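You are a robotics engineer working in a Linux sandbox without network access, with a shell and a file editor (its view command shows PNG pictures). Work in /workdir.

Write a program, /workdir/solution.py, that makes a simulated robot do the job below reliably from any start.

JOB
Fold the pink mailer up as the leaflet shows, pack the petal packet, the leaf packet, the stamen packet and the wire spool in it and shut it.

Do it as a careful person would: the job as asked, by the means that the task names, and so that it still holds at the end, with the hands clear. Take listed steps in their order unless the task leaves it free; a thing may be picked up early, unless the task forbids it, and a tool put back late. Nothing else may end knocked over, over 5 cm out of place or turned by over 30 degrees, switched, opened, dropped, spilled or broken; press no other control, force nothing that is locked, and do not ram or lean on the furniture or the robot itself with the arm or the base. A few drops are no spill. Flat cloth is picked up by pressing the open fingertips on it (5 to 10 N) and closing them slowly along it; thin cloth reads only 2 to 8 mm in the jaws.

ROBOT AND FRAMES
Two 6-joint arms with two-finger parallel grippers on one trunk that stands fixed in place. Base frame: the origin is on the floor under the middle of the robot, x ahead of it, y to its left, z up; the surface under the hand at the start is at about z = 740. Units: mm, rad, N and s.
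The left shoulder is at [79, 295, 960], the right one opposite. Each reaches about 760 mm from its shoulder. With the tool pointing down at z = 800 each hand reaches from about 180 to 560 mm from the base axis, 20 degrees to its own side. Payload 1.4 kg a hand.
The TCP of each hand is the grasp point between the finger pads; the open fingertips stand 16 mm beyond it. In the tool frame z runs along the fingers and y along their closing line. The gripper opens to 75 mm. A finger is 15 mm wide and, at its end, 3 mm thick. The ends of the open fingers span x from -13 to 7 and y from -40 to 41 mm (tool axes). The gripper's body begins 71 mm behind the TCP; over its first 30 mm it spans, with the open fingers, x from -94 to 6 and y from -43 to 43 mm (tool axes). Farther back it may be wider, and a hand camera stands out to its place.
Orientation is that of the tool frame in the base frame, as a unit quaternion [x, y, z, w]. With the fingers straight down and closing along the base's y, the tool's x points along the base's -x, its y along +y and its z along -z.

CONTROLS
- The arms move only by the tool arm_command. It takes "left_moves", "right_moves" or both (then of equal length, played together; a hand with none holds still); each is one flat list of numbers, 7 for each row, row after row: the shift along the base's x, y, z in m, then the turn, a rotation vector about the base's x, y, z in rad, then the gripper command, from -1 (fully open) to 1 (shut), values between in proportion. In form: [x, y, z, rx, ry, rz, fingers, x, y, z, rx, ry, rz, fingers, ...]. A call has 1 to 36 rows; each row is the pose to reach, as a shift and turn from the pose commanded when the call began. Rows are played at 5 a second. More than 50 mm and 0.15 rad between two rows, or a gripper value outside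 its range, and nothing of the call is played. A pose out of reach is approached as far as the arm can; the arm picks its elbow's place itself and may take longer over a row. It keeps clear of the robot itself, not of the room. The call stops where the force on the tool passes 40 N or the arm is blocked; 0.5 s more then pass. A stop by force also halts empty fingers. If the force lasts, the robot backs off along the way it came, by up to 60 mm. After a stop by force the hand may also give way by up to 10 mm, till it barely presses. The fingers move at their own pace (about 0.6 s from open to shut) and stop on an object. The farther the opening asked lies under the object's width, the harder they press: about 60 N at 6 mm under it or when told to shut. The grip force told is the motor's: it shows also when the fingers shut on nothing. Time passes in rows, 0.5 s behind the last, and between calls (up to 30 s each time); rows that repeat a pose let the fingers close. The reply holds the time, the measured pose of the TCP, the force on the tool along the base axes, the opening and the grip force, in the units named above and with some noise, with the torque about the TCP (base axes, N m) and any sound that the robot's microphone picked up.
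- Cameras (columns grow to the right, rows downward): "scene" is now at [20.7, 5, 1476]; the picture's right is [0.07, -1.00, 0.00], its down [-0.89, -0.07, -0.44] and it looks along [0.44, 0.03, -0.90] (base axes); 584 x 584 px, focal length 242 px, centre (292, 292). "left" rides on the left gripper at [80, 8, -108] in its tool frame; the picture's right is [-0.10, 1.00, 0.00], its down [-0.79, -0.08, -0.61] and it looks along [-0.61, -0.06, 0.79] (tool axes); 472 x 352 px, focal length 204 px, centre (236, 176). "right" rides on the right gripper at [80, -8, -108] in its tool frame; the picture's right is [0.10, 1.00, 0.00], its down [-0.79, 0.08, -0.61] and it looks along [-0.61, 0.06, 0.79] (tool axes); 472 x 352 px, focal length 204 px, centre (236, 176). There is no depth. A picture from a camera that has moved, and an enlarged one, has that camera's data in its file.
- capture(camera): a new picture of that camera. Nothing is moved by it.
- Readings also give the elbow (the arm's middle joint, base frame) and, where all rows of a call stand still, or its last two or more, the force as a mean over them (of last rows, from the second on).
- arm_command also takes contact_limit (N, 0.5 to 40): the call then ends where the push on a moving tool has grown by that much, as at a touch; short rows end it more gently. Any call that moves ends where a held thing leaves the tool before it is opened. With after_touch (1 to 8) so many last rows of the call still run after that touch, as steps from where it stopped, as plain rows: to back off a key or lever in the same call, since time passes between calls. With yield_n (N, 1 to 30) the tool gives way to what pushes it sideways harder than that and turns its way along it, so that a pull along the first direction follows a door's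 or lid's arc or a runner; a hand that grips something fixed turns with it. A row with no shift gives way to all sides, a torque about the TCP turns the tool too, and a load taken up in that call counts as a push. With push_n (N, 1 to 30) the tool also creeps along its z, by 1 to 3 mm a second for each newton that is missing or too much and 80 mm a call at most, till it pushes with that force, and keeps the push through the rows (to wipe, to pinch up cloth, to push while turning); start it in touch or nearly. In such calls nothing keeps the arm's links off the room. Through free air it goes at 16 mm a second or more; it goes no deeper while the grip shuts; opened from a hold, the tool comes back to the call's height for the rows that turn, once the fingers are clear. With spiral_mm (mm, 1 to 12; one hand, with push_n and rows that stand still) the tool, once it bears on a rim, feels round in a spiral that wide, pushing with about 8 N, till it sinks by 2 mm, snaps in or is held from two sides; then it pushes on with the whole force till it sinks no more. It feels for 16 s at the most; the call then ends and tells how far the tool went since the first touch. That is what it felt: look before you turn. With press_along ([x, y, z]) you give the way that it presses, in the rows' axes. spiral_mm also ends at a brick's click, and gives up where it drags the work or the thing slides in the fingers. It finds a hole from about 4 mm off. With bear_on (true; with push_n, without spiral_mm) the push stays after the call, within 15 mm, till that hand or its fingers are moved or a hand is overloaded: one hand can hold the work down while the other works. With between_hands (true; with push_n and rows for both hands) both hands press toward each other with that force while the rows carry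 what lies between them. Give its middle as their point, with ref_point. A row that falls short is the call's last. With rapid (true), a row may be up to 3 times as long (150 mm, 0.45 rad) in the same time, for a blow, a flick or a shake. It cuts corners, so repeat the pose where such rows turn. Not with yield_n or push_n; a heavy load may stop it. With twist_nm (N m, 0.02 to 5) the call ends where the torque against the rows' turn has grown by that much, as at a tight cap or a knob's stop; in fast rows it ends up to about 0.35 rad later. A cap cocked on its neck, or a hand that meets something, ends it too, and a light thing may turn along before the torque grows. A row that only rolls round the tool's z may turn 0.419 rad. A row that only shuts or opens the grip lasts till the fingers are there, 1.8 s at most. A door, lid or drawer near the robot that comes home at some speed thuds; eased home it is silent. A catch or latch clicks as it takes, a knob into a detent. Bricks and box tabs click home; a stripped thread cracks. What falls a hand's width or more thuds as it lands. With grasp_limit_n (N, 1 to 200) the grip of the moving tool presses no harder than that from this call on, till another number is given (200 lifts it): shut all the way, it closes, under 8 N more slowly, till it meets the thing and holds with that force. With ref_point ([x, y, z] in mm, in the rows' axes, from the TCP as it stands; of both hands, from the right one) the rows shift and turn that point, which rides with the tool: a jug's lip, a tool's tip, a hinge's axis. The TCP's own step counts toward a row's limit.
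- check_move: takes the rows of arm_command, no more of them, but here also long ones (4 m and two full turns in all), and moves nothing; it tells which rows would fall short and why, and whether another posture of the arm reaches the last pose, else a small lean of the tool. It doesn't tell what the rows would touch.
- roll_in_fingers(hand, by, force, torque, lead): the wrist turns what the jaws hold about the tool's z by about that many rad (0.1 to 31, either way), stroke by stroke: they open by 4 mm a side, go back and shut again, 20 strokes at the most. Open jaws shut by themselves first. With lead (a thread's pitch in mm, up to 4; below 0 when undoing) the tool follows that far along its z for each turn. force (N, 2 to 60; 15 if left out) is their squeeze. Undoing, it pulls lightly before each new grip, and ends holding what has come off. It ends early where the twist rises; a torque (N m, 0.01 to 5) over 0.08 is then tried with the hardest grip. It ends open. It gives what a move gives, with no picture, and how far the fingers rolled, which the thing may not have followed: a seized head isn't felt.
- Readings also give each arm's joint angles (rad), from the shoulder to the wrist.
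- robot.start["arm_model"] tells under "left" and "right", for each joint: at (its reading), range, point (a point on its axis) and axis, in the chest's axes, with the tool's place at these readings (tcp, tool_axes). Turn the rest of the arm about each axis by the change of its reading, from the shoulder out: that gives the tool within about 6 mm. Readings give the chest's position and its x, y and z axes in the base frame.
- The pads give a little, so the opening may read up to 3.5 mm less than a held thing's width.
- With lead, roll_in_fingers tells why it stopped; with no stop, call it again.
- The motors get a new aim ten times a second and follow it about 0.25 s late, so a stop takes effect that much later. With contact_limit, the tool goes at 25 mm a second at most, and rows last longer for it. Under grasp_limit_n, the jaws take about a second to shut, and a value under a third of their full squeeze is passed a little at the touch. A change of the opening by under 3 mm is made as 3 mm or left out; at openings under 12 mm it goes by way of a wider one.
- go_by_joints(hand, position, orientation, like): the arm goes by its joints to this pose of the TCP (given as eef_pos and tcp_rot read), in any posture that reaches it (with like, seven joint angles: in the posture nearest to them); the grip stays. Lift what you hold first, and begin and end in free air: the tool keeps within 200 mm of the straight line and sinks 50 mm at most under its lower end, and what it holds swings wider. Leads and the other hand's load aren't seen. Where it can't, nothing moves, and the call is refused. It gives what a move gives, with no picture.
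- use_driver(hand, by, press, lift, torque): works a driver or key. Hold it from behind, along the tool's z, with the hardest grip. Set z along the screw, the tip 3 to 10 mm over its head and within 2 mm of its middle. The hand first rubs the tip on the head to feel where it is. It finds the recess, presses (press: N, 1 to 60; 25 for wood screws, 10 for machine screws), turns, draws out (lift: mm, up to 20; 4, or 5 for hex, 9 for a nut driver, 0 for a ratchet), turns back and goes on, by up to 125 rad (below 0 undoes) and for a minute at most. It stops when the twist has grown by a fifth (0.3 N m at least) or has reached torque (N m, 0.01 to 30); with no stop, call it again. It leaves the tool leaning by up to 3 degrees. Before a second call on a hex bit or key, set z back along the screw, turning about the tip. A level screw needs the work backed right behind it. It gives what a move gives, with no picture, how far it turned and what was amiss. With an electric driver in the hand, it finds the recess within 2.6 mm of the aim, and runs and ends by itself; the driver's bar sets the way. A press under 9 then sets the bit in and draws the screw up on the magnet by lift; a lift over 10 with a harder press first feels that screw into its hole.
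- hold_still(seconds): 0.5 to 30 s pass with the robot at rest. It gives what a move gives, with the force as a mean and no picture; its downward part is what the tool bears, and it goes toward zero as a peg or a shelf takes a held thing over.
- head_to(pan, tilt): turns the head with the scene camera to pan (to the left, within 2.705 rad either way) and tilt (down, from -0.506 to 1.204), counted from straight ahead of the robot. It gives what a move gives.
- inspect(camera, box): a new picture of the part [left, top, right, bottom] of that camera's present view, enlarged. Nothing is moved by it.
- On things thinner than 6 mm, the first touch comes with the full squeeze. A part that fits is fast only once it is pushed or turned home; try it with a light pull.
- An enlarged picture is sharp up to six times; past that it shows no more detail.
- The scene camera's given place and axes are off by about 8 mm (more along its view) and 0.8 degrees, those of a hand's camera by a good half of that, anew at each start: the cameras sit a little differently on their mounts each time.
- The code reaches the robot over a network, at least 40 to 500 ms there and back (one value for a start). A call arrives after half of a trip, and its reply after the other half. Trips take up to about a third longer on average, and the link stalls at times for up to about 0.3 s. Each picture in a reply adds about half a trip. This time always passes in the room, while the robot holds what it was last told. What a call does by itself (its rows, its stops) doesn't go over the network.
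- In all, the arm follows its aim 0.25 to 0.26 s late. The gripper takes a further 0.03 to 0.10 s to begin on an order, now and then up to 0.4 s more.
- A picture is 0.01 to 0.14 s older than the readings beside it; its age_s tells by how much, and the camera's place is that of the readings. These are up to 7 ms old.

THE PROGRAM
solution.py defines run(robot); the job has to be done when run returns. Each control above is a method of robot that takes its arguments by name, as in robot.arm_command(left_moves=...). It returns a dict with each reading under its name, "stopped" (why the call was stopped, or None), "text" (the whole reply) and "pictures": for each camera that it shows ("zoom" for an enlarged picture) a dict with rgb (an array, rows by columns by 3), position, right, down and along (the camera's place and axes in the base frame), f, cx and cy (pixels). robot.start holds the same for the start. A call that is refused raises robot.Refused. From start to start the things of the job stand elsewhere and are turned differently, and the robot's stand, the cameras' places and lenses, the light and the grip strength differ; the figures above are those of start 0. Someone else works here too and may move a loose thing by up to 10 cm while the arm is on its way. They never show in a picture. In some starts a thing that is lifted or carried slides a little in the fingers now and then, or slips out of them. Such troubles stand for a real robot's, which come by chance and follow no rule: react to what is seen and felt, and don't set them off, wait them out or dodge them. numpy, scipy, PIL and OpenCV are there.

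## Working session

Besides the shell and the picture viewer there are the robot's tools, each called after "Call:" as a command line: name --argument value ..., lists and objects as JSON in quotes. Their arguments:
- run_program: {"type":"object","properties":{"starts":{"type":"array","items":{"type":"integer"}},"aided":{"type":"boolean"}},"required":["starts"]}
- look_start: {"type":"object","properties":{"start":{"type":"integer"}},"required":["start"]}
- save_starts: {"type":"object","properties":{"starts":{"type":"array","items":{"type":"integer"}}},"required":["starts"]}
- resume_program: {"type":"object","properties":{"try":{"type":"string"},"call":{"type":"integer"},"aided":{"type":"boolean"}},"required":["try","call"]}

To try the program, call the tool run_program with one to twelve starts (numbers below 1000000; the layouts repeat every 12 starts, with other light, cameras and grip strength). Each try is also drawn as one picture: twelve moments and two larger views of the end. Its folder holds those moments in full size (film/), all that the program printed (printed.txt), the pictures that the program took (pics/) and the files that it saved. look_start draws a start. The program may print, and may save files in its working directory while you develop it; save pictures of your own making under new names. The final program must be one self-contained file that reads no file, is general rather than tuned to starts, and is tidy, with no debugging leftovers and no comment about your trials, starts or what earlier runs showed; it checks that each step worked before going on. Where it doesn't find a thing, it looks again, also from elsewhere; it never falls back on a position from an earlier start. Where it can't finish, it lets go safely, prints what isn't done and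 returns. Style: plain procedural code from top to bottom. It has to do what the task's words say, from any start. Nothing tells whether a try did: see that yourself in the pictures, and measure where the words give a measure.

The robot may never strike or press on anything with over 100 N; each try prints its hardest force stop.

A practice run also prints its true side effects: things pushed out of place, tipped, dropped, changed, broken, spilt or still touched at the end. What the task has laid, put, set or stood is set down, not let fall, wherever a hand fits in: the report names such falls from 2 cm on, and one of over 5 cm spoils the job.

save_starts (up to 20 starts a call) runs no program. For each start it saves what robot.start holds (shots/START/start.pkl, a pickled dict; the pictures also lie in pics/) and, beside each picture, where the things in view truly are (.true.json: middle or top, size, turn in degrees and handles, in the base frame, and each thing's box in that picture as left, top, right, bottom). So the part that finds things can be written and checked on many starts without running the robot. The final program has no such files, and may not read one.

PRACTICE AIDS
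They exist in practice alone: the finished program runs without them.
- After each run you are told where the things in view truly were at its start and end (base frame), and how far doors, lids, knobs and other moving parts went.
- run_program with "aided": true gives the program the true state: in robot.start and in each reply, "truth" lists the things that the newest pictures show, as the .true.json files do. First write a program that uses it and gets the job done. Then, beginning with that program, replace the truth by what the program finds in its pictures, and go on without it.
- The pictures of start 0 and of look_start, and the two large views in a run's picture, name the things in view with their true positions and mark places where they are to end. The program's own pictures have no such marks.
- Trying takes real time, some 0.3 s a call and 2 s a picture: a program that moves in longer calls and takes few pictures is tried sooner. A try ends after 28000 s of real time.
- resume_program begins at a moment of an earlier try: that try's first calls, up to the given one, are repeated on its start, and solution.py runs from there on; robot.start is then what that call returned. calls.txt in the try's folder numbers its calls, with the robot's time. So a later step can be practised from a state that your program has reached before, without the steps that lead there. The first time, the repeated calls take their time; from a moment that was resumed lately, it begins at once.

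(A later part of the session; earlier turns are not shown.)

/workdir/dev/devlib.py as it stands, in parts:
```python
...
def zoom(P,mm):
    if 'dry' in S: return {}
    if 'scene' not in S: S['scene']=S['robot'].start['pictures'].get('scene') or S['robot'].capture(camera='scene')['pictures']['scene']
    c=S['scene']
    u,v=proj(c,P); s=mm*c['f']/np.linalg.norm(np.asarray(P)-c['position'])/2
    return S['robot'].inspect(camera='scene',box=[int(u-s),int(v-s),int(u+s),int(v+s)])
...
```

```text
truly, at the start (base frame, mm): pink mailer middle [392.0, 37.0, 741.0], turned 115.0 degrees; petal packet middle [334.0, 346.0, 749.0], turned 26.0 degrees; pink mailer inside top [388.0, 35.0, 743.0], turned 115.0 degrees; leaf packet middle [482.0, 262.0, 748.0], turned 82.0 degrees; stamen packet middle [596.0, -251.0, 748.0], turned -68.0 degrees; wire spool middle [393.0, -253.0, 748.0], turned 167.0 degrees; pink mailer left back ear middle [365.0, -108.0, 741.0], turned to 0.0 degrees (shut 90.0, open 0.0); pink mailer left lid wing middle [281.0, -137.0, 741.0], turned to 0.0 degrees (shut 90.0, open 0.0); pink mailer back wall middle [312.0, 0.0, 741.0], turned to -0.0 degrees (shut 90.0, open 0.0); pink mailer lid middle [234.0, -37.0, 741.0], turned to -0.0 degrees (shut 90.0, open 0.0); pink mailer left outer wall middle [447.0, -81.0, 741.0], turned to -0.0 degrees (shut 90.0, open 0.0); pink mailer right outer wall middle [337.0, 155.0, 741.0], turned to -0.0 degrees (shut 90.0, open 0.0); pink mailer right wall top middle [322.0, 186.0, 741.0], turned to 0.0 degrees (shut 90.0, open 0.0); pink mailer right back ear middle [263.0, 109.0, 741.0], turned to 0.0 degrees (shut 90.0, open 0.0); pink mailer left wall top middle [462.0, -112.0, 741.0], turned to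 0.0 degrees (shut 90.0, open 0.0); pink mailer right inner wall middle [307.0, 217.0, 741.0], turned to 0.0 degrees (shut 90.0, open 0.0)
truly, at the end (base frame, mm): pink mailer middle [392.0, 37.0, 741.0], turned 115.0 degrees; petal packet middle [334.0, 346.0, 749.0], turned 26.0 degrees; pink mailer inside top [388.0, 35.0, 743.0], turned 115.0 degrees; leaf packet middle [482.0, 262.0, 748.0], turned 82.0 degrees; stamen packet middle [596.0, -251.0, 748.0], turned -68.0 degrees; wire spool middle [393.0, -253.0, 748.0], turned 167.0 degrees; pink mailer right inner wall middle [307.0, 217.0, 741.0], turned to 0.0 degrees (shut 90.0, open 0.0); pink mailer right wall top middle [322.0, 186.0, 741.0], turned to 0.0 degrees (shut 90.0, open 0.0); pink mailer left lid wing middle [281.0, -137.0, 741.0], turned to 0.0 degrees (shut 90.0, open 0.0); pink mailer right outer wall middle [337.0, 155.0, 741.0], turned to -0.0 degrees (shut 90.0, open 0.0); pink mailer right front ear middle [420.0, 182.0, 741.0], turned to -0.0 degrees (shut 90.0, open 0.0); pink mailer right back ear middle [263.0, 109.0, 741.0], turned to 0.0 degrees (shut 90.0, open 0.0); pink mailer left back ear middle [365.0, -108.0, 741.0], turned to 0.0 degrees (shut 90.0, open 0.0); pink mailer tuck flap middle [159.0, -72.0, 741.0], turned to -0.0 degrees (shut 90.0, open 0.0)
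truly, parts that move: pink mailer left back ear turns from 90 (shut) to 0 (open) degrees: 0 at the start, 0 to 0 on the way, 0 at the end; pink mailer left lid wing turns from 90 (shut) to 0 (open) degrees: 0 at the start, 0 to 0 on the way, 0 at the end; pink mailer back wall turns from 90 (shut) to 0 (open) degrees: -0 at the start, -0 to -0 on the way, -0 at the end; pink mailer lid turns from 90 (shut) to 0 (open) degrees: -0 at the start, -0 to -0 on the way, -0 at the end; pink mailer left outer wall turns from 90 (shut) to 0 (open) degrees: -0 at the start, -0 to -0 on the way, -0 at the end; pink mailer right outer wall turns from 90 (shut) to 0 (open) degrees: -0 at the start, -0 to -0 on the way, -0 at the end; pink mailer right wall top turns from 90 (shut) to 0 (open) degrees: 0 at the start, 0 to 0 on the way, 0 at the end; pink mailer right back ear turns from 90 (shut) to 0 (open) degrees: 0 at the start, 0 to 0 on the way, 0 at the end

start 4: the program crashed; ended at 5 s after 3 calls; force stops 0; side effects: none; picture: runs/041_start4/film.png
truly, at the start (base frame, mm): pink mailer middle [457.0, -83.0, 741.0], turned -87.0 degrees; petal packet middle [401.0, 248.0, 749.0], turned -6.0 degrees; pink mailer inside top [461.0, -82.0, 743.0], turned -87.0 degrees; leaf packet middle [579.0, 212.0, 748.0], turned -8.0 degrees; stamen packet middle [587.0, -330.0, 748.0], turned -20.0 degrees; wire spool middle [418.0, -429.0, 748.0], turned 154.0 degrees; pink mailer right front ear middle [376.0, -207.0, 741.0], turned to -0.0 degrees (shut 90.0, open 0.0); pink mailer left front ear middle [364.0, 33.0, 741.0], turned to -0.0 degrees (shut 90.0, open 0.0); pink mailer front wall middle [369.0, -87.0, 741.0], turned to 0.0 degrees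 (shut 90.0, open 0.0); pink mailer right outer wall middle [463.0, -212.0, 741.0], turned to -0.0 degrees (shut 90.0, open 0.0); pink mailer left inner wall middle [447.0, 116.0, 741.0], turned to 0.0 degrees (shut 90.0, open 0.0); pink mailer left wall top middle [448.0, 82.0, 741.0], turned to 0.0 degrees (shut 90.0, open 0.0); pink mailer right wall top middle [465.0, -247.0, 741.0], turned to 0.0 degrees (shut 90.0, open 0.0); pink mailer left outer wall middle [450.0, 47.0, 741.0], turned to -0.0 degrees (shut 90.0, open 0.0); pink mailer right inner wall middle [467.0, -281.0, 741.0], turned to 0.0 degrees (shut 90.0, open 0.0); pink mailer right back ear middle [549.0, -198.0, 741.0], turned to 0.0 degrees (shut 90.0, open 0.0)
truly, at the end (base frame, mm): pink mailer middle [457.0, -83.0, 741.0], turned -87.0 degrees; petal packet middle [401.0, 248.0, 749.0], turned -6.0 degrees; pink mailer inside top [461.0, -82.0, 743.0], turned -87.0 degrees; leaf packet middle [579.0, 212.0, 748.0], turned -8.0 degrees; stamen packet middle [587.0, -330.0, 748.0], turned -20.0 degrees; wire spool middle [418.0, -429.0, 748.0], turned 154.0 degrees; pink mailer right front ear middle [376.0, -207.0, 741.0], turned to -0.0 degrees (shut 90.0, open 0.0); pink mailer right inner wall middle [467.0, -281.0, 741.0], turned to 0.0 degrees (shut 90.0, open 0.0); pink mailer right wall top middle [465.0, -247.0, 741.0], turned to 0.0 degrees (shut 90.0, open 0.0); pink mailer right outer wall middle [463.0, -212.0, 741.0], turned to -0.0 degrees (shut 90.0, open 0.0)
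truly, parts that move: pink mailer right front ear turns from 90 (shut) to 0 (open) degrees: -0 at the start, -0 to -0 on the way, -0 at the end; pink mailer left front ear turns from 90 (shut) to 0 (open) degrees: -0 at the start, -0 to -0 on the way, -0 at the end; pink mailer front wall turns from 90 (shut) to 0 (open) degrees: 0 at the start, 0 to 0 on the way, 0 at the end; pink mailer right outer wall turns from 90 (shut) to 0 (open) degrees: -0 at the start, -0 to -0 on the way, -0 at the end; pink mailer left inner wall turns from 90 (shut) to 0 (open) degrees: 0 at the start, 0 to 0 on the way, 0 at the end; pink mailer left wall top turns from 90 (shut) to 0 (open) degrees: 0 at the start, 0 to 0 on the way, 0 at the end; pink mailer right wall top turns from 90 (shut) to 0 (open) degrees: 0 at the start, 0 to 0 on the way, 0 at the end; pink mailer left outer wall turns from 90 (shut) to 0 (open) degrees: -0 at the start, -0 to -0 on the way, -0 at the end
Traceback (most recent call last):
  File "solution.py", line 750, in run
    def run(robot): _run(Spy(robot))
                    ~~~~^^^^^^^^^^^^
  File "solution.py", line 711, in run
    calibrate_scene_camera(); log(world['scene errors']*[1,1,1,57,57,57],short(mailer))
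    ~~~~~~~~~~~~~~~~~~~~~~^^
  File "solution.py", line 667, in calibrate_scene_camera
    raise Setback('the flat mailer was not found')
<run_path>.Setback: the flat mailer was not found

start 5: the program ran to its end; ended at 88 s after 55 calls; force stops 0; side effects: none; picture: runs/041_start5/film.png
truly, at the start (base frame, mm): pink mailer middle [375.0, 28.0, 741.0], turned -63.0 degrees; petal packet middle [414.0, 375.0, 749.0], turned 166.0 degrees; pink mailer inside top [379.0, 29.0, 743.0], turned -63.0 degrees; leaf packet middle [560.0, 277.0, 748.0], turned -22.0 degrees; stamen packet middle [419.0, -349.0, 748.0], turned -17.0 degrees; wire spool middle [609.0, -137.0, 748.0], turned 54.0 degrees; pink mailer left wall top middle [300.0, 174.0, 741.0], turned to 0.0 degrees (shut 90.0, open 0.0); pink mailer left inner wall middle [284.0, 205.0, 741.0], turned to 0.0 degrees (shut 90.0, open 0.0); pink mailer left outer wall middle [315.0, 143.0, 741.0], turned to -0.0 degrees (shut 90.0, open 0.0); pink mailer left back ear middle [397.0, 174.0, 741.0], turned to 0.0 degrees (shut 90.0, open 0.0); pink mailer left front ear middle [243.0, 95.0, 741.0], turned to -0.0 degrees (shut 90.0, open 0.0); pink mailer left lid wing middle [480.0, 206.0, 741.0], turned to 0.0 degrees (shut 90.0, open 0.0); pink mailer right front ear middle [353.0, -119.0, 741.0], turned to -0.0 degrees (shut 90.0, open 0.0); pink mailer back wall middle [453.0, 68.0, 741.0], turned to -0.0 degrees (shut 90.0, open 0.0); pink mailer front wall middle [297.0, -13.0, 741.0], turned to 0.0 degrees (shut 90.0, open 0.0); pink mailer right outer wall middle [435.0, -88.0, 741.0], turned to -0.0 degrees (shut 90.0, open 0.0)
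truly, at the end (base frame, mm): pink mailer middle [375.0, 28.0, 741.0], turned -63.0 degrees; petal packet middle [414.0, 375.0, 749.0], turned 166.0 degrees; pink mailer inside top [379.0, 29.0, 743.0], turned -63.0 degrees; leaf packet middle [560.0, 277.0, 748.0], turned -22.0 degrees; stamen packet middle [419.0, -349.0, 748.0], turned -17.0 degrees; wire spool middle [609.0, -137.0, 748.0], turned 54.0 degrees; pink mailer left inner wall middle [284.0, 205.0, 741.0], turned to 0.0 degrees (shut 90.0, open 0.0); pink mailer left wall top middle [300.0, 174.0, 741.0], turned to 0.0 degrees (shut 90.0, open 0.0); pink mailer right front ear middle [353.0, -119.0, 741.0], turned to -0.0 degrees (shut 90.0, open 0.0); pink mailer left outer wall middle [315.0, 143.0, 741.0], turned to -0.0 degrees (shut 90.0, open 0.0); pink mailer left back ear middle [397.0, 174.0, 741.0], turned to 0.0 degrees (shut 90.0, open 0.0); pink mailer right inner wall middle [466.0, -149.0, 741.0], turned to 0.0 degrees (shut 90.0, open 0.0)
truly, parts that move: pink mailer left wall top turns from 90 (shut) to 0 (open) degrees: 0 at the start, 0 to 0 on the way, 0 at the end; pink mailer left inner wall turns from 90 (shut) to 0 (open) degrees: 0 at the start, 0 to 0 on the way, 0 at the end; pink mailer left outer wall turns from 90 (shut) to 0 (open) degrees: -0 at the start, -0 to -0 on the way, -0 at the end; pink mailer left back ear turns from 90 (shut) to 0 (open) degrees: 0 at the start, 0 to 0 on the way, 0 at the end; pink mailer left front ear turns from 90 (shut) to 0 (open) degrees: -0 at the start, -0 to -0 on the way, -0 at the end; pink mailer left lid wing turns from 90 (shut) to 0 (open) degrees: 0 at the start, 0 to 0 on the way, 0 at the end; pink mailer right front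 ear turns from 90 (shut) to 0 (open) degrees: -0 at the start, -0 to -0 on the way, -0 at the end; pink mailer back wall turns from 90 (shut) to 0 (open) degrees: -0 at the start, -0 to -0 on the way, -0 at the end

start 6: the program ran to its end; ended at 103 s after 55 calls; force stops 0; side effects: none; picture: runs/041_start6/film.png
truly, at the start (base frame, mm): pink mailer middle [472.0, -49.0, 741.0], turned -109.0 degrees; petal packet middle [362.0, 204.0, 749.0], turned 80.0 degrees; pink mailer inside top [476.0, -50.0, 743.0], turned -109.0 degrees; leaf packet middle [599.0, 268.0, 748.0], turned -51.0 degrees; stamen packet middle [490.0, -348.0, 748.0], turned 105.0 degrees; wire spool middle [378.0, -328.0, 748.0], turned -147.0 degrees; pink mailer right front ear middle [351.0, -134.0, 741.0], turned to -0.0 degrees (shut 90.0, open 0.0); pink mailer right outer wall middle [429.0, -172.0, 741.0], turned to -0.0 degrees (shut 90.0, open 0.0); pink mailer right wall top middle [418.0, -205.0, 741.0], turned to 0.0 degrees (shut 90.0, open 0.0); pink mailer right inner wall middle [406.0, -237.0, 741.0], turned to 0.0 degrees (shut 90.0, open 0.0); pink mailer left front ear middle [430.0, 93.0, 741.0], turned to -0.0 degrees (shut 90.0, open 0.0); pink mailer front wall middle [389.0, -20.0, 741.0], turned to 0.0 degrees (shut 90.0, open 0.0); pink mailer right back ear middle [514.0, -191.0, 741.0], turned to 0.0 degrees (shut 90.0, open 0.0); pink mailer left outer wall middle [515.0, 74.0, 741.0], turned to -0.0 degrees (shut 90.0, open 0.0); pink mailer back wall middle [555.0, -78.0, 741.0], turned to -0.0 degrees (shut 90.0, open 0.0); pink mailer left wall top middle [527.0, 106.0, 741.0], turned to 0.0 degrees (shut 90.0, open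 0.0)
truly, at the end (base frame, mm): pink mailer middle [472.0, -49.0, 741.0], turned -109.0 degrees; petal packet middle [362.0, 204.0, 749.0], turned 80.0 degrees; pink mailer inside top [476.0, -50.0, 743.0], turned -109.0 degrees; leaf packet middle [599.0, 268.0, 748.0], turned -51.0 degrees; stamen packet middle [490.0, -348.0, 748.0], turned 105.0 degrees; wire spool middle [378.0, -328.0, 748.0], turned -147.0 degrees; pink mailer right inner wall middle [406.0, -237.0, 741.0], turned to 0.0 degrees (shut 90.0, open 0.0); pink mailer right wall top middle [418.0, -205.0, 741.0], turned to 0.0 degrees (shut 90.0, open 0.0); pink mailer right front ear middle [351.0, -134.0, 741.0], turned to -0.0 degrees (shut 90.0, open 0.0); pink mailer right outer wall middle [429.0, -172.0, 741.0], turned to -0.0 degrees (shut 90.0, open 0.0)
truly, parts that move: pink mailer right front ear turns from 90 (shut) to 0 (open) degrees: -0 at the start, -0 to -0 on the way, -0 at the end; pink mailer right outer wall turns from 90 (shut) to 0 (open) degrees: -0 at the start, -0 to -0 on the way, -0 at the end; pink mailer right wall top turns from 90 (shut) to 0 (open) degrees: 0 at the start, 0 to 0 on the way, 0 at the end; pink mailer right inner wall turns from 90 (shut) to 0 (open) degrees: 0 at the start, 0 to 0 on the way, 0 at the end; pink mailer left front ear turns from 90 (shut) to 0 (open) degrees: -0 at the start, -0 to -0 on the way, -0 at the end; pink mailer front wall turns from 90 (shut) to 0 (open) degrees: 0 at the start, 0 to 0 on the way, 0 at the end; pink mailer right back ear turns from 90 (shut) to 0 (open) degrees: 0 at the start, 0 to 0 on the way, 0 at the end; pink mailer left outer wall turns from 90 (shut) to 0 (open) degrees: -0 at the start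, -0 to -0 on the way, -0 at the end

start 7: the program ran to its end; ended at 100 s after 55 calls; force stops 0; side effects: none; picture: runs/041_start7/film.png
truly, at the start (base frame, mm): pink mailer middle [469.0, -69.0, 741.0], turned -126.0 degrees; petal packet middle [461.0, 170.0, 749.0], turned 114.0 degrees; pink mailer inside top [472.0, -71.0, 743.0], turned -126.0 degrees; leaf packet middle [555.0, 212.0, 748.0], turned -96.0 degrees; stamen packet middle [414.0, -343.0, 748.0], turned 97.0 degrees; wire spool middle [666.0, -404.0, 748.0], turned 68.0 degrees; pink mailer front wall middle [398.0, -17.0, 741.0], turned to 0.0 degrees (shut 90.0, open 0.0); pink mailer left front ear middle [470.0, 79.0, 741.0], turned to -0.0 degrees (shut 90.0, open 0.0); pink mailer right front ear middle [328.0, -114.0, 741.0], turned to -0.0 degrees (shut 90.0, open 0.0); pink mailer left outer wall middle [546.0, 36.0, 741.0], turned to -0.0 degrees (shut 90.0, open 0.0); pink mailer left wall top middle [567.0, 64.0, 741.0], turned to 0.0 degrees (shut 90.0, open 0.0); pink mailer left inner wall middle [587.0, 92.0, 741.0], turned to 0.0 degrees (shut 90.0, open 0.0); pink mailer right outer wall middle [391.0, -173.0, 741.0], turned to -0.0 degrees (shut 90.0, open 0.0); pink mailer right inner wall middle [350.0, -229.0, 741.0], turned to 0.0 degrees (shut 90.0, open 0.0); pink mailer right wall top middle [371.0, -201.0, 741.0], turned to 0.0 degrees (shut 90.0, open 0.0); pink mailer left back ear middle [610.0, -24.0, 741.0], turned to 0.0 degrees (shut 90.0, open 0.0)
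truly, at the end (base frame, mm): pink mailer middle [469.0, -69.0, 741.0], turned -126.0 degrees; petal packet middle [461.0, 170.0, 749.0], turned 114.0 degrees; pink mailer inside top [472.0, -71.0, 743.0], turned -126.0 degrees; leaf packet middle [555.0, 212.0, 748.0], turned -96.0 degrees; stamen packet middle [414.0, -343.0, 748.0], turned 97.0 degrees; wire spool middle [666.0, -404.0, 748.0], turned 68.0 degrees; pink mailer right inner wall middle [350.0, -229.0, 741.0], turned to 0.0 degrees (shut 90.0, open 0.0); pink mailer right wall top middle [371.0, -201.0, 741.0], turned to 0.0 degrees (shut 90.0, open 0.0); pink mailer right outer wall middle [391.0, -173.0, 741.0], turned to -0.0 degrees (shut 90.0, open 0.0); pink mailer right back ear middle [467.0, -217.0, 741.0], turned to 0.0 degrees (shut 90.0, open 0.0); pink mailer right front ear middle [328.0, -114.0, 741.0], turned to -0.0 degrees (shut 90.0, open 0.0); pink mailer right lid wing middle [544.0, -261.0, 741.0], turned to 0.0 degrees (shut 90.0, open 0.0)
truly, parts that move: pink mailer front wall turns from 90 (shut) to 0 (open) degrees: 0 at the start, 0 to 0 on the way, 0 at the end; pink mailer left front ear turns from 90 (shut) to 0 (open) degrees: -0 at the start, -0 to -0 on the way, -0 at the end; pink mailer right front ear turns from 90 (shut) to 0 (open) degrees: -0 at the start, -0 to -0 on the way, -0 at the end; pink mailer left outer wall turns from 90 (shut) to 0 (open) degrees: -0 at the start, -0 to -0 on the way, -0 at the end; pink mailer left wall top turns from 90 (shut) to 0 (open) degrees: 0 at the start, 0 to 0 on the way, 0 at the end; pink mailer left inner wall turns from 90 (shut) to 0 (open) degrees: 0 at the start, 0 to 0 on the way, 0 at the end; pink mailer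 right outer wall turns from 90 (shut) to 0 (open) degrees: -0 at the start, -0 to -0 on the way, -0 at the end; pink mailer right inner wall turns from 90 (shut) to 0 (open) degrees: 0 at the start, 0 to 0 on the way, 0 at the end

start 8: the program ran to its end; ended at 84 s after 55 calls; force stops 0; side effects: none; picture: runs/041_start8/film.png
truly, at the start (base frame, mm): pink mailer middle [336.0, -20.0, 741.0], turned -173.0 degrees; petal packet middle [299.0, 227.0, 749.0], turned -92.0 degrees; pink mailer inside top [337.0, -24.0, 743.0], turned -173.0 degrees; leaf packet middle [505.0, 178.0, 748.0], turned -134.0 degrees; stamen packet middle [447.0, -442.0, 748.0], turned -155.0 degrees; wire spool middle [223.0, -444.0, 748.0], turned 158.0 degrees; pink mailer lid middle [357.0, -193.0, 741.0], turned to -0.0 degrees (shut 90.0, open 0.0); pink mailer tuck flap middle [367.0, -275.0, 741.0], turned to -0.0 degrees (shut 90.0, open 0.0); pink mailer right lid wing middle [248.0, -207.0, 741.0], turned to 0.0 degrees (shut 90.0, open 0.0); pink mailer back wall middle [347.0, -108.0, 741.0], turned to -0.0 degrees (shut 90.0, open 0.0); pink mailer right back ear middle [227.0, -121.0, 741.0], turned to 0.0 degrees (shut 90.0, open 0.0); pink mailer right front ear middle [207.0, 52.0, 741.0], turned to -0.0 degrees (shut 90.0, open 0.0); pink mailer front wall middle [326.0, 67.0, 741.0], turned to 0.0 degrees (shut 90.0, open 0.0); pink mailer left lid wing middle [467.0, -180.0, 741.0], turned to 0.0 degrees (shut 90.0, open 0.0); pink mailer right outer wall middle [207.0, -36.0, 741.0], turned to -0.0 degrees (shut 90.0, open 0.0); pink mailer right wall top middle [172.0, -40.0, 741.0], turned to -0.0 degrees (shut 90.0, open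 0.0)
truly, at the end (base frame, mm): pink mailer middle [336.0, -20.0, 741.0], turned -173.0 degrees; petal packet middle [299.0, 227.0, 749.0], turned -92.0 degrees; pink mailer inside top [337.0, -24.0, 743.0], turned -173.0 degrees; leaf packet middle [505.0, 178.0, 748.0], turned -134.0 degrees; stamen packet middle [447.0, -442.0, 748.0], turned -155.0 degrees; wire spool middle [223.0, -444.0, 748.0], turned 158.0 degrees; pink mailer tuck flap middle [367.0, -275.0, 741.0], turned to -0.0 degrees (shut 90.0, open 0.0); pink mailer right lid wing middle [248.0, -207.0, 741.0], turned to 0.0 degrees (shut 90.0, open 0.0); pink mailer lid middle [357.0, -193.0, 741.0], turned to -0.0 degrees (shut 90.0, open 0.0); pink mailer right back ear middle [227.0, -121.0, 741.0], turned to 0.0 degrees (shut 90.0, open 0.0); pink mailer left lid wing middle [467.0, -180.0, 741.0], turned to 0.0 degrees (shut 90.0, open 0.0); pink mailer back wall middle [347.0, -108.0, 741.0], turned to -0.0 degrees (shut 90.0, open 0.0)
truly, parts that move: pink mailer lid turns from 90 (shut) to 0 (open) degrees: -0 at the start, -0 to -0 on the way, -0 at the end; pink mailer tuck flap turns from 90 (shut) to 0 (open) degrees: -0 at the start, -0 to -0 on the way, -0 at the end; pink mailer right lid wing turns from 90 (shut) to 0 (open) degrees: 0 at the start, 0 to 0 on the way, 0 at the end; pink mailer back wall turns from 90 (shut) to 0 (open) degrees: -0 at the start, -0 to -0 on the way, -0 at the end; pink mailer right back ear turns from 90 (shut) to 0 (open) degrees: 0 at the start, 0 to 0 on the way, 0 at the end; pink mailer right front ear turns from 90 (shut) to 0 (open) degrees: -0 at the start, -0 to -0 on the way, -0 at the end; pink mailer front wall turns from 90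 (shut) to 0 (open) degrees: 0 at the start, 0 to 0 on the way, 0 at the end; pink mailer left lid wing turns from 90 (shut) to 0 (open) degrees: 0 at the start, 0 to 0 on the way, 0 at the end

start 9: the program ran to its end; ended at 96 s after 55 calls; force stops 0; side effects: none; picture: runs/041_start9/film.png
truly, at the start (base frame, mm): pink mailer middle [390.0, -11.0, 741.0], turned -133.0 degrees; petal packet middle [468.0, 311.0, 749.0], turned 5.0 degrees; pink mailer inside top [393.0, -13.0, 743.0], turned -133.0 degrees; leaf packet middle [357.0, 245.0, 748.0], turned 74.0 degrees; stamen packet middle [286.0, -356.0, 748.0], turned 32.0 degrees; wire spool middle [362.0, -353.0, 748.0], turned 48.0 degrees; pink mailer front wall middle [325.0, 49.0, 741.0], turned to 0.0 degrees (shut 90.0, open 0.0); pink mailer right wall top middle [278.0, -132.0, 741.0], turned to 0.0 degrees (shut 90.0, open 0.0); pink mailer right outer wall middle [302.0, -106.0, 741.0], turned to -0.0 degrees (shut 90.0, open 0.0); pink mailer right inner wall middle [255.0, -157.0, 741.0], turned to 0.0 degrees (shut 90.0, open 0.0); pink mailer left front ear middle [407.0, 136.0, 741.0], turned to -0.0 degrees (shut 90.0, open 0.0); pink mailer right back ear middle [372.0, -158.0, 741.0], turned to 0.0 degrees (shut 90.0, open 0.0); pink mailer right front ear middle [245.0, -40.0, 741.0], turned to -0.0 degrees (shut 90.0, open 0.0); pink mailer left outer wall middle [478.0, 85.0, 741.0], turned to -0.0 degrees (shut 90.0, open 0.0); pink mailer right lid wing middle [443.0, -210.0, 741.0], turned to 0.0 degrees (shut 90.0, open 0.0); pink mailer left wall top middle [502.0, 110.0, 741.0], turned to 0.0 degrees (shut 90.0, open 0.0)
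truly, at the end (base frame, mm): pink mailer middle [390.0, -11.0, 741.0], turned -133.0 degrees; petal packet middle [468.0, 311.0, 749.0], turned 5.0 degrees; pink mailer inside top [393.0, -13.0, 743.0], turned -133.0 degrees; leaf packet middle [357.0, 245.0, 748.0], turned 74.0 degrees; stamen packet middle [286.0, -356.0, 748.0], turned 32.0 degrees; wire spool middle [362.0, -353.0, 748.0], turned 48.0 degrees; pink mailer right inner wall middle [255.0, -157.0, 741.0], turned to 0.0 degrees (shut 90.0, open 0.0); pink mailer right wall top middle [278.0, -132.0, 741.0], turned to 0.0 degrees (shut 90.0, open 0.0); pink mailer right lid wing middle [443.0, -210.0, 741.0], turned to 0.0 degrees (shut 90.0, open 0.0); pink mailer right back ear middle [372.0, -158.0, 741.0], turned to 0.0 degrees (shut 90.0, open 0.0); pink mailer right outer wall middle [302.0, -106.0, 741.0], turned to -0.0 degrees (shut 90.0, open 0.0); pink mailer left front ear middle [407.0, 136.0, 741.0], turned to -0.0 degrees (shut 90.0, open 0.0)
truly, parts that move: pink mailer front wall turns from 90 (shut) to 0 (open) degrees: 0 at the start, 0 to 0 on the way, 0 at the end; pink mailer right wall top turns from 90 (shut) to 0 (open) degrees: 0 at the start, 0 to 0 on the way, 0 at the end; pink mailer right outer wall turns from 90 (shut) to 0 (open) degrees: -0 at the start, -0 to -0 on the way, -0 at the end; pink mailer right inner wall turns from 90 (shut) to 0 (open) degrees: 0 at the start, 0 to 0 on the way, 0 at the end; pink mailer left front ear turns from 90 (shut) to 0 (open) degrees: -0 at the start, -0 to -0 on the way, -0 at the end; pink mailer right back ear turns from 90 (shut) to 0 (open) degrees: 0 at the start, 0 to 0 on the way, 0 at the end; pink mailer right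 front ear turns from 90 (shut) to 0 (open) degrees: -0 at the start, -0 to -0 on the way, -0 at the end; pink mailer left outer wall turns from 90 (shut) to 0 (open) degrees: -0 at the start, -0 to -0 on the way, -0 at the end

start 10: the program ran to its end; ended at 95 s after 55 calls; force stops 0; side effects: none; picture: runs/041_start10/film.png
truly, at the start (base frame, mm): pink mailer middle [338.0, 95.0, 741.0], turned -96.0 degrees; petal packet middle [455.0, 385.0, 749.0], turned -42.0 degrees; pink mailer inside top [342.0, 94.0, 743.0], turned -96.0 degrees; leaf packet middle [326.0, 397.0, 748.0], turned -118.0 degrees; stamen packet middle [490.0, -230.0, 748.0], turned -122.0 degrees; wire spool middle [298.0, -198.0, 748.0], turned -51.0 degrees; pink mailer right front ear middle [240.0, -16.0, 741.0], turned to -0.0 degrees (shut 90.0, open 0.0); pink mailer left outer wall middle [351.0, 224.0, 741.0], turned to -0.0 degrees (shut 90.0, open 0.0); pink mailer left wall top middle [355.0, 259.0, 741.0], turned to 0.0 degrees (shut 90.0, open 0.0); pink mailer right outer wall middle [325.0, -35.0, 741.0], turned to -0.0 degrees (shut 90.0, open 0.0); pink mailer left front ear middle [264.0, 223.0, 741.0], turned to -0.0 degrees (shut 90.0, open 0.0); pink mailer right wall top middle [322.0, -69.0, 741.0], turned to 0.0 degrees (shut 90.0, open 0.0); pink mailer left inner wall middle [358.0, 293.0, 741.0], turned to 0.0 degrees (shut 90.0, open 0.0); pink mailer right inner wall middle [318.0, -104.0, 741.0], turned to 0.0 degrees (shut 90.0, open 0.0); pink mailer left back ear middle [436.0, 205.0, 741.0], turned to 0.0 degrees (shut 90.0, open 0.0); pink mailer front wall middle [251.0, 103.0, 741.0], turned to 0.0 degrees (shut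 90.0, open 0.0)
truly, at the end (base frame, mm): pink mailer middle [338.0, 95.0, 741.0], turned -96.0 degrees; petal packet middle [455.0, 385.0, 749.0], turned -42.0 degrees; pink mailer inside top [342.0, 94.0, 743.0], turned -96.0 degrees; leaf packet middle [326.0, 397.0, 748.0], turned -118.0 degrees; stamen packet middle [490.0, -230.0, 748.0], turned -122.0 degrees; wire spool middle [298.0, -198.0, 748.0], turned -51.0 degrees; pink mailer left inner wall middle [358.0, 293.0, 741.0], turned to 0.0 degrees (shut 90.0, open 0.0); pink mailer left front ear middle [264.0, 223.0, 741.0], turned to -0.0 degrees (shut 90.0, open 0.0); pink mailer left wall top middle [355.0, 259.0, 741.0], turned to 0.0 degrees (shut 90.0, open 0.0); pink mailer left outer wall middle [351.0, 224.0, 741.0], turned to -0.0 degrees (shut 90.0, open 0.0); pink mailer left back ear middle [436.0, 205.0, 741.0], turned to 0.0 degrees (shut 90.0, open 0.0); pink mailer front wall middle [251.0, 103.0, 741.0], turned to 0.0 degrees (shut 90.0, open 0.0); pink mailer right inner wall middle [318.0, -104.0, 741.0], turned to 0.0 degrees (shut 90.0, open 0.0)
truly, parts that move: pink mailer right front ear turns from 90 (shut) to 0 (open) degrees: -0 at the start, -0 to -0 on the way, -0 at the end; pink mailer left outer wall turns from 90 (shut) to 0 (open) degrees: -0 at the start, -0 to -0 on the way, -0 at the end; pink mailer left wall top turns from 90 (shut) to 0 (open) degrees: 0 at the start, 0 to 0 on the way, 0 at the end; pink mailer right outer wall turns from 90 (shut) to 0 (open) degrees: -0 at the start, -0 to -0 on the way, -0 at the end; pink mailer left front ear turns from 90 (shut) to 0 (open) degrees: -0 at the start, -0 to -0 on the way, -0 at the end; pink mailer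 right wall top turns from 90 (shut) to 0 (open) degrees: 0 at the start, 0 to 0 on the way, 0 at the end; pink mailer left inner wall turns from 90 (shut) to 0 (open) degrees: 0 at the start, 0 to 0 on the way, 0 at the end; pink mailer right inner wall turns from 90 (shut) to 0 (open) degrees: 0 at the start, 0 to 0 on the way, 0 at the end

start 11: the program ran to its end; ended at 88 s after 55 calls; force stops 0; side effects: none; picture: runs/041_start11/film.png
truly, at the start (base frame, mm): pink mailer middle [376.0, -20.0, 741.0], turned -168.0 degrees; petal packet middle [261.0, 221.0, 749.0], turned -69.0 degrees; pink mailer inside top [377.0, -23.0, 743.0], turned -168.0 degrees; leaf packet middle [398.0, 224.0, 748.0], turned 54.0 degrees; stamen packet middle [590.0, -398.0, 748.0], turned -154.0 degrees; wire spool middle [343.0, -364.0, 748.0], turned -127.0 degrees; pink mailer front wall middle [357.0, 66.0, 741.0], turned to 0.0 degrees (shut 90.0, open 0.0); pink mailer right front ear middle [240.0, 40.0, 741.0], turned to -0.0 degrees (shut 90.0, open 0.0); pink mailer right back ear middle [277.0, -130.0, 741.0], turned to 0.0 degrees (shut 90.0, open 0.0); pink mailer right lid wing middle [305.0, -214.0, 741.0], turned to 0.0 degrees (shut 90.0, open 0.0); pink mailer left front ear middle [475.0, 91.0, 741.0], turned to -0.0 degrees (shut 90.0, open 0.0); pink mailer back wall middle [395.0, -106.0, 741.0], turned to -0.0 degrees (shut 90.0, open 0.0); pink mailer lid middle [413.0, -190.0, 741.0], turned to -0.0 degrees (shut 90.0, open 0.0); pink mailer right outer wall middle [249.0, -47.0, 741.0], turned to -0.0 degrees (shut 90.0, open 0.0); pink mailer right wall top middle [215.0, -55.0, 741.0], turned to -0.0 degrees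 (shut 90.0, open 0.0); pink mailer right inner wall middle [181.0, -62.0, 741.0], turned to -0.0 degrees (shut 90.0, open 0.0)
truly, at the end (base frame, mm): pink mailer middle [376.0, -20.0, 741.0], turned -168.0 degrees; petal packet middle [261.0, 221.0, 749.0], turned -69.0 degrees; pink mailer inside top [377.0, -23.0, 743.0], turned -168.0 degrees; leaf packet middle [398.0, 224.0, 748.0], turned 54.0 degrees; stamen packet middle [590.0, -398.0, 748.0], turned -154.0 degrees; wire spool middle [343.0, -364.0, 748.0], turned -127.0 degrees; pink mailer right lid wing middle [305.0, -214.0, 741.0], turned to 0.0 degrees (shut 90.0, open 0.0); pink mailer tuck flap middle [431.0, -271.0, 741.0], turned to -0.0 degrees (shut 90.0, open 0.0); pink mailer lid middle [413.0, -190.0, 741.0], turned to -0.0 degrees (shut 90.0, open 0.0); pink mailer right back ear middle [277.0, -130.0, 741.0], turned to 0.0 degrees (shut 90.0, open 0.0)
truly, parts that move: pink mailer front wall turns from 90 (shut) to 0 (open) degrees: 0 at the start, 0 to 0 on the way, 0 at the end; pink mailer right front ear turns from 90 (shut) to 0 (open) degrees: -0 at the start, -0 to -0 on the way, -0 at the end; pink mailer right back ear turns from 90 (shut) to 0 (open) degrees: 0 at the start, 0 to 0 on the way, 0 at the end; pink mailer right lid wing turns from 90 (shut) to 0 (open) degrees: 0 at the start, 0 to 0 on the way, 0 at the end; pink mailer left front ear turns from 90 (shut) to 0 (open) degrees: -0 at the start, -0 to -0 on the way, -0 at the end; pink mailer back wall turns from 90 (shut) to 0 (open) degrees: -0 at the start, -0 to -0 on the way, -0 at the end; pink mailer lid turns from 90 (shut) to 0 (open) degrees: -0 at the start, -0 to -0 on the way, -0 at the end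; pink mailer right outer wall turns from 90 (shut) to 0 (open) degrees: -0 at the start, -0 to -0 on the way, -0 at the end
```

```bash
cd /workdir/runs; for s in 0 1 2 3 4 5 6 7 8 9 10 11; do echo "== $s $(stat -c %y 041_start$s/log.txt | cut -c12-19)"; grep -v '^(\[' 041_start$s/log.txt | head -8 | tr -s ' ' | sed 's/packet//; s/\.0,/,/g; s/, 74[89].0\]//; s/array//g; s/, dtype=float32//g' | cut -c1-150 | paste -sd' ' ; done
```

```text
== 0 21:57:33
edge 210 (([0.2, 0.1]), ([ 0.2, -0.4])) x=364 y=86 b=2 [ 0. -0.7 -8.9 -0.5 -0.9 -0. ] x=375 y=77 b=2 petal  None ([385, 404, -99, 0) leaf  [496.8 307.2 132.8] ([489, 312, 140, 0) stamen  [ 287.3 -337.5 123. ] ([276, -341, 123, 0) wire spool [ 455.9 -326. 9.8] ([445, -329, -89, 0) left 0.8670940170940171 [-0.3 -0.3 0.4 -1. -1.5 -0.6 -4. 0.6 -0.4 0.1 0.2 -0. 6.9 -5.3 -7.8 -0.1 -1.9 0.4] right 0.9192598822539949 [ 0.2 -0.4 -1.2 0.6 0. 0.1 -2.8 -0.8 1. 0.4 0. 0. 9.5 -3.3 -9.1 -0.2 -1.3 0.2]
== 1 21:52:52
edge 395 (([ 0.2, -0.2]), ([ 0.3, -0.4])) x=1079 y=-30 b=75
== 2 21:56:25
edge 210 (([ 0.2, -0. ]), ([ 0.2, -0.4])) x=496 y=-91 b=-174 [ 1.5 0.7 -13.9 0. -1. 0.1] x=508 y=-89 b=-174 petal  [323.4 100.4 60. ] ([310, 100, -113, 0) leaf  [505.7 301.8 57.8] ([493, 305, -118, 0) stamen  None ([354, -412, 56, 0) wire spool [ 287.4 -428.6 0.8] ([276, -437, -152, 0) left 0.8542986425339366 [ 0.3 0.6 -1.4 5.8 -1.3 -1.2 -1.6 -1. 8.6 -0.2 0. 0. 35.7 5.7 -14.9 -0.3 -2.1 -0.3] right 0.8531169940222032 [ 0.2 -0.8 0.9 -2. 2. -1.1 -4.3 -1.9 3.7 0.7 0.1 0.1 9.9 9. -0.6 -0.3 -1. 0.2]
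== 3 21:55:44
edge 215 (([ 0.3, -0. ]), ([ 0.3, -0.5])) x=403 y=29 b=-156 [ -6.6 0.8 -19.3 -0.1 -0.5 0.1] x=391 y=32 b=-155 petal  [335.7 338.4 30. ] ([334, 346, 26, 0) leaf  None ([482, 262, 82, 0) stamen  None ([596, -251, -68, 0) wire spool [ 390.5 -255.2 2.2] ([393, -253, 167, 0) left 0.930752453653217 [ 0.2 0.1 0.2 2.4 -1.7 1. -4.7 -1.2 7.9 0.4 -0.2 0. 14.2 0.9 -9.4 -0.1 -1.9 -0.2] right 0.9087278950370793 [-0.4 -1. 0.4 1.3 -1.8 -0.8 -2.5 -5. 1. 0. -0.1 0.1 3.8 -2.2 -6.5 -0.4 -1.2 -0.4]
== 4 21:51:53
edge 260 (([ 0.2, -0.2]), ([ 0.3, -0.4])) x=1163 y=37 b=-68
== 5 21:57:11
edge 220 (([0.3, 0. ]), ([ 0.3, -0.4])) x=390 y=22 b=28 [ -2.9 -0.6 -20.5 1.2 0.1 -0. ] x=375 y=38 b=27 petal  [416.2 380.6 165. ] ([414, 375, 166, 0) leaf  [561.9 286. 164.2] ([560, 277, -22, 0) stamen  [ 413.5 -331.5 164.2] ([419, -349, -17, 0) wire spool [ 608.3 -124.2 2.4] ([609, -137, 54, 0) left 0.8959821428571428 [ -0.2 -0. -0.4 -6.3 -0.4 0.9 0.9 0.9 0.6 0.1 -0.1 -0. -27.4 7.2 -0.5 0.1 -1.3 0.2] right 0.9416342412451362 [ -0.3 -0.4 -0.4 4.1 -1.6 1.8 -0.5 -0.4 4.4 0.1 -0.2 -0. 15. 9.1 -12.9 -0.1 -1.7 -0.3]
== 6 21:55:34
edge 310 (([ 0.3, -0. ]), ([ 0.2, -0.4])) x=478 y=-55 b=-20 [ -4.5 -0.7 -21.8 -0.2 -0.4 -0.1] x=467 y=-59 b=-20 petal  [360.9 191.3 75. ] ([362, 204, 80, 0) leaf  None ([599, 268, -51, 0) stamen  None ([490, -348, 105, 0) wire spool [ 373.2 -332.5 21.6] ([378, -328, -147, 0) left 0.8751044277360067 [ 0.2 1. -0.4 -0.5 0.5 1.9 -11.9 -6.7 9.7 0.3 0.4 0.1 -4.7 -9.5 -11.9 -0.8 -2.9 -0.1] right 0.8712206047032475 [ -0.2 0.1 -0.3 -2.6 0.8 -0.2 2.5 -3.1 3.7 0.2 0.2 0.1 -17. -3. -7.1 0.2 -2. -0.2]
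== 7 21:56:34
edge 295 (([ 0.3, -0.1]), ([ 0.3, -0.5])) x=466 y=-75 b=-36 [ -2. -0.1 -17.5 -0. -0.3 -0.1] x=459 y=-75 b=-36 petal  None ([461, 170, 114, 0) leaf  None ([555, 212, -96, 0) stamen  [545.8 195.6 46.4] ([414, -343, 97, 0) wire spool None ([666, -404, 68, 0) left 0.9377340823970037 [ 0.4 -0.1 -0.2 3.8 2.2 0.6 4.3 -3.9 -1.6 0. -0.1 0.1 6.3 -8.9 -10.5 -0.7 -1.8 -0.4] right 0.9094138543516874 [-0.7 -0.7 -0.1 3.6 -3.6 1.9 -5. -0.6 3.1 -0.1 0. -0. 6.8 -9.1 -9.5 -0.3 -1.3 -0.7]
== 8 21:57:07
edge 195 (([0.3, 0.1]), ([ 0.2, -0.3])) x=349 y=-24 b=-85 [ -2.1 0. -21.7 0.1 0.2 -0. ] x=329 y=-24 b=-84 petal  [297.2 219.8 84. ] ([299, 227, -92, 0) leaf  [499.3 167.9 42. ] ([505, 178, -134, 0) stamen  None ([447, -442, -155, 0) wire spool [ 210.2 -445.7 23.2] ([223, -444, 158, 0) left 0.8889423076923076 [ 0.8 -1. -0.2 1.2 -0.4 1.1 2.1 1.9 -3. -0. 0.2 -0. 1.8 0.5 -11.2 -0.3 -1.1 -0.1] right 0.9292763157894737 [ -0.3 -1.2 -0.9 -2. -0.3 -1.7 1.1 2.3 -9.7 0.6 0.1 0. -24.3 -0.9 -5.2 -0.4 -0.6 -0.5]
== 9 21:56:29
edge 200 (([ 0.4, -0. ]), ([ 0.3, -0.4])) x=376 y=-9 b=-43 [-0.4 -1.3 -5.7 -0.2 -1. -0.1] x=389 y=-12 b=-43 petal  [471. 304.5 9.6] ([468, 311, 5, 0) leaf  [359.9 241.9 69.6] ([357, 245, 74, 0) stamen  None ([286, -356, 32, 0) wire spool [ 362.5 -353.4 15.8] ([362, -353, 48, 0) left 0.9363113666519239 [ 0.3 0.1 -0. -3. 0.6 0.8 3.4 -1.7 -0.5 -0.2 0.1 0. -10.3 0.8 -7.5 -0.9 -2. -0.2] right 0.9329944547134935 [ 0. -1.4 0.3 -0.8 1.4 -1.7 1.5 -0.8 1.5 0.2 0.1 0. -4.5 5.5 -4.9 -0.7 -0.9 -0. ]
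== 10 21:57:19
edge 210 (([0.3, 0. ]), ([ 0.2, -0.4])) x=327 y=96 b=-5 [ 1.7 0.3 -2.9 -0.6 -1.2 -0. ] x=347 y=88 b=-5 petal  None ([455, 385, -42, 0) leaf  [331.6 388. 60. ] ([326, 397, -118, 0) stamen  None ([490, -230, -122, 0) wire spool [ 313.6 -200.9 17.4] ([298, -198, -51, 0) left 0.8925842696629214 [ -0.7 -0. 0. 1.4 -1.3 -4.8 2.4 -2.9 -4. 0. 0.2 -0.1 11. -14.2 -12.2 -0.1 -2.4 0.6] right 0.9275291828793775 [ -0.4 -0.6 -1.1 -0.9 -0.9 0.3 -0.9 1.2 10.2 -0.2 0.2 -0. 7. -10.9 -9. -0.3 -1.7 1.1]
== 11 21:55:22
edge 210 (([ 0.3, -0. ]), ([ 0.2, -0.4])) x=382 y=-30 b=-78 [ -1. 0.2 -18.8 0.1 1.1 -0. ] x=354 y=-30 b=-78 petal  None ([261, 221, -69, 0) leaf  [373.1 207.7 51. ] ([398, 224, 54, 0) stamen  None ([590, -398, -154, 0) wire spool [ 323.5 -374.3 10.6] ([343, -364, -127, 0) left 0.8686581318160266 [ 0.4 -0.8 0. 1.7 -3.6 -1.3 -4.6 1.3 2.9 -0.1 -0.5 -0.1 -16.9 -8.9 -8.9 -0.4 -0.9 1.6] right 0.8881266490765172 [ 0.1 -1.1 -0.5 2.4 -0.2 -2.4 -3.4 1.5 3.7 0.8 0. -0. -14.5 -9.9 -8. -0.5 -0.9 0.1]
```

```bash
cd /workdir; python3 - <<'E'
from PIL import Image
import glob
W=Image.new('RGB',(1600,1000))
for i,s in enumerate((1,4,7,8)):
    fs=sorted(glob.glob(f'runs/041_start{s}/pics/*zoom.png'))
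    for j in(0,1):
        im=Image.open(fs[j]); k=min(400/im.size[0],400/im.size[1]) if j else 800/im.size[0]*.5
        W.paste(im.resize((int(im.size[0]*k),int(im.size[1]*k))),(i*400,j*300)); print(im.size,end=' ')
fs=sorted(glob.glob('runs/041_start8/pics/*right.png'))[-12:]
for i,f in enumerate(fs[::2]): W.paste(Image.open(f).resize((266,198)),(i*266,720))
W.crop((0,0,1600,920)).save('v.png')
E
```

```text
(584, 584) (584, 584) (584, 584) (584, 584) (584, 584) (584, 584) (584, 584) (584, 584) 
```

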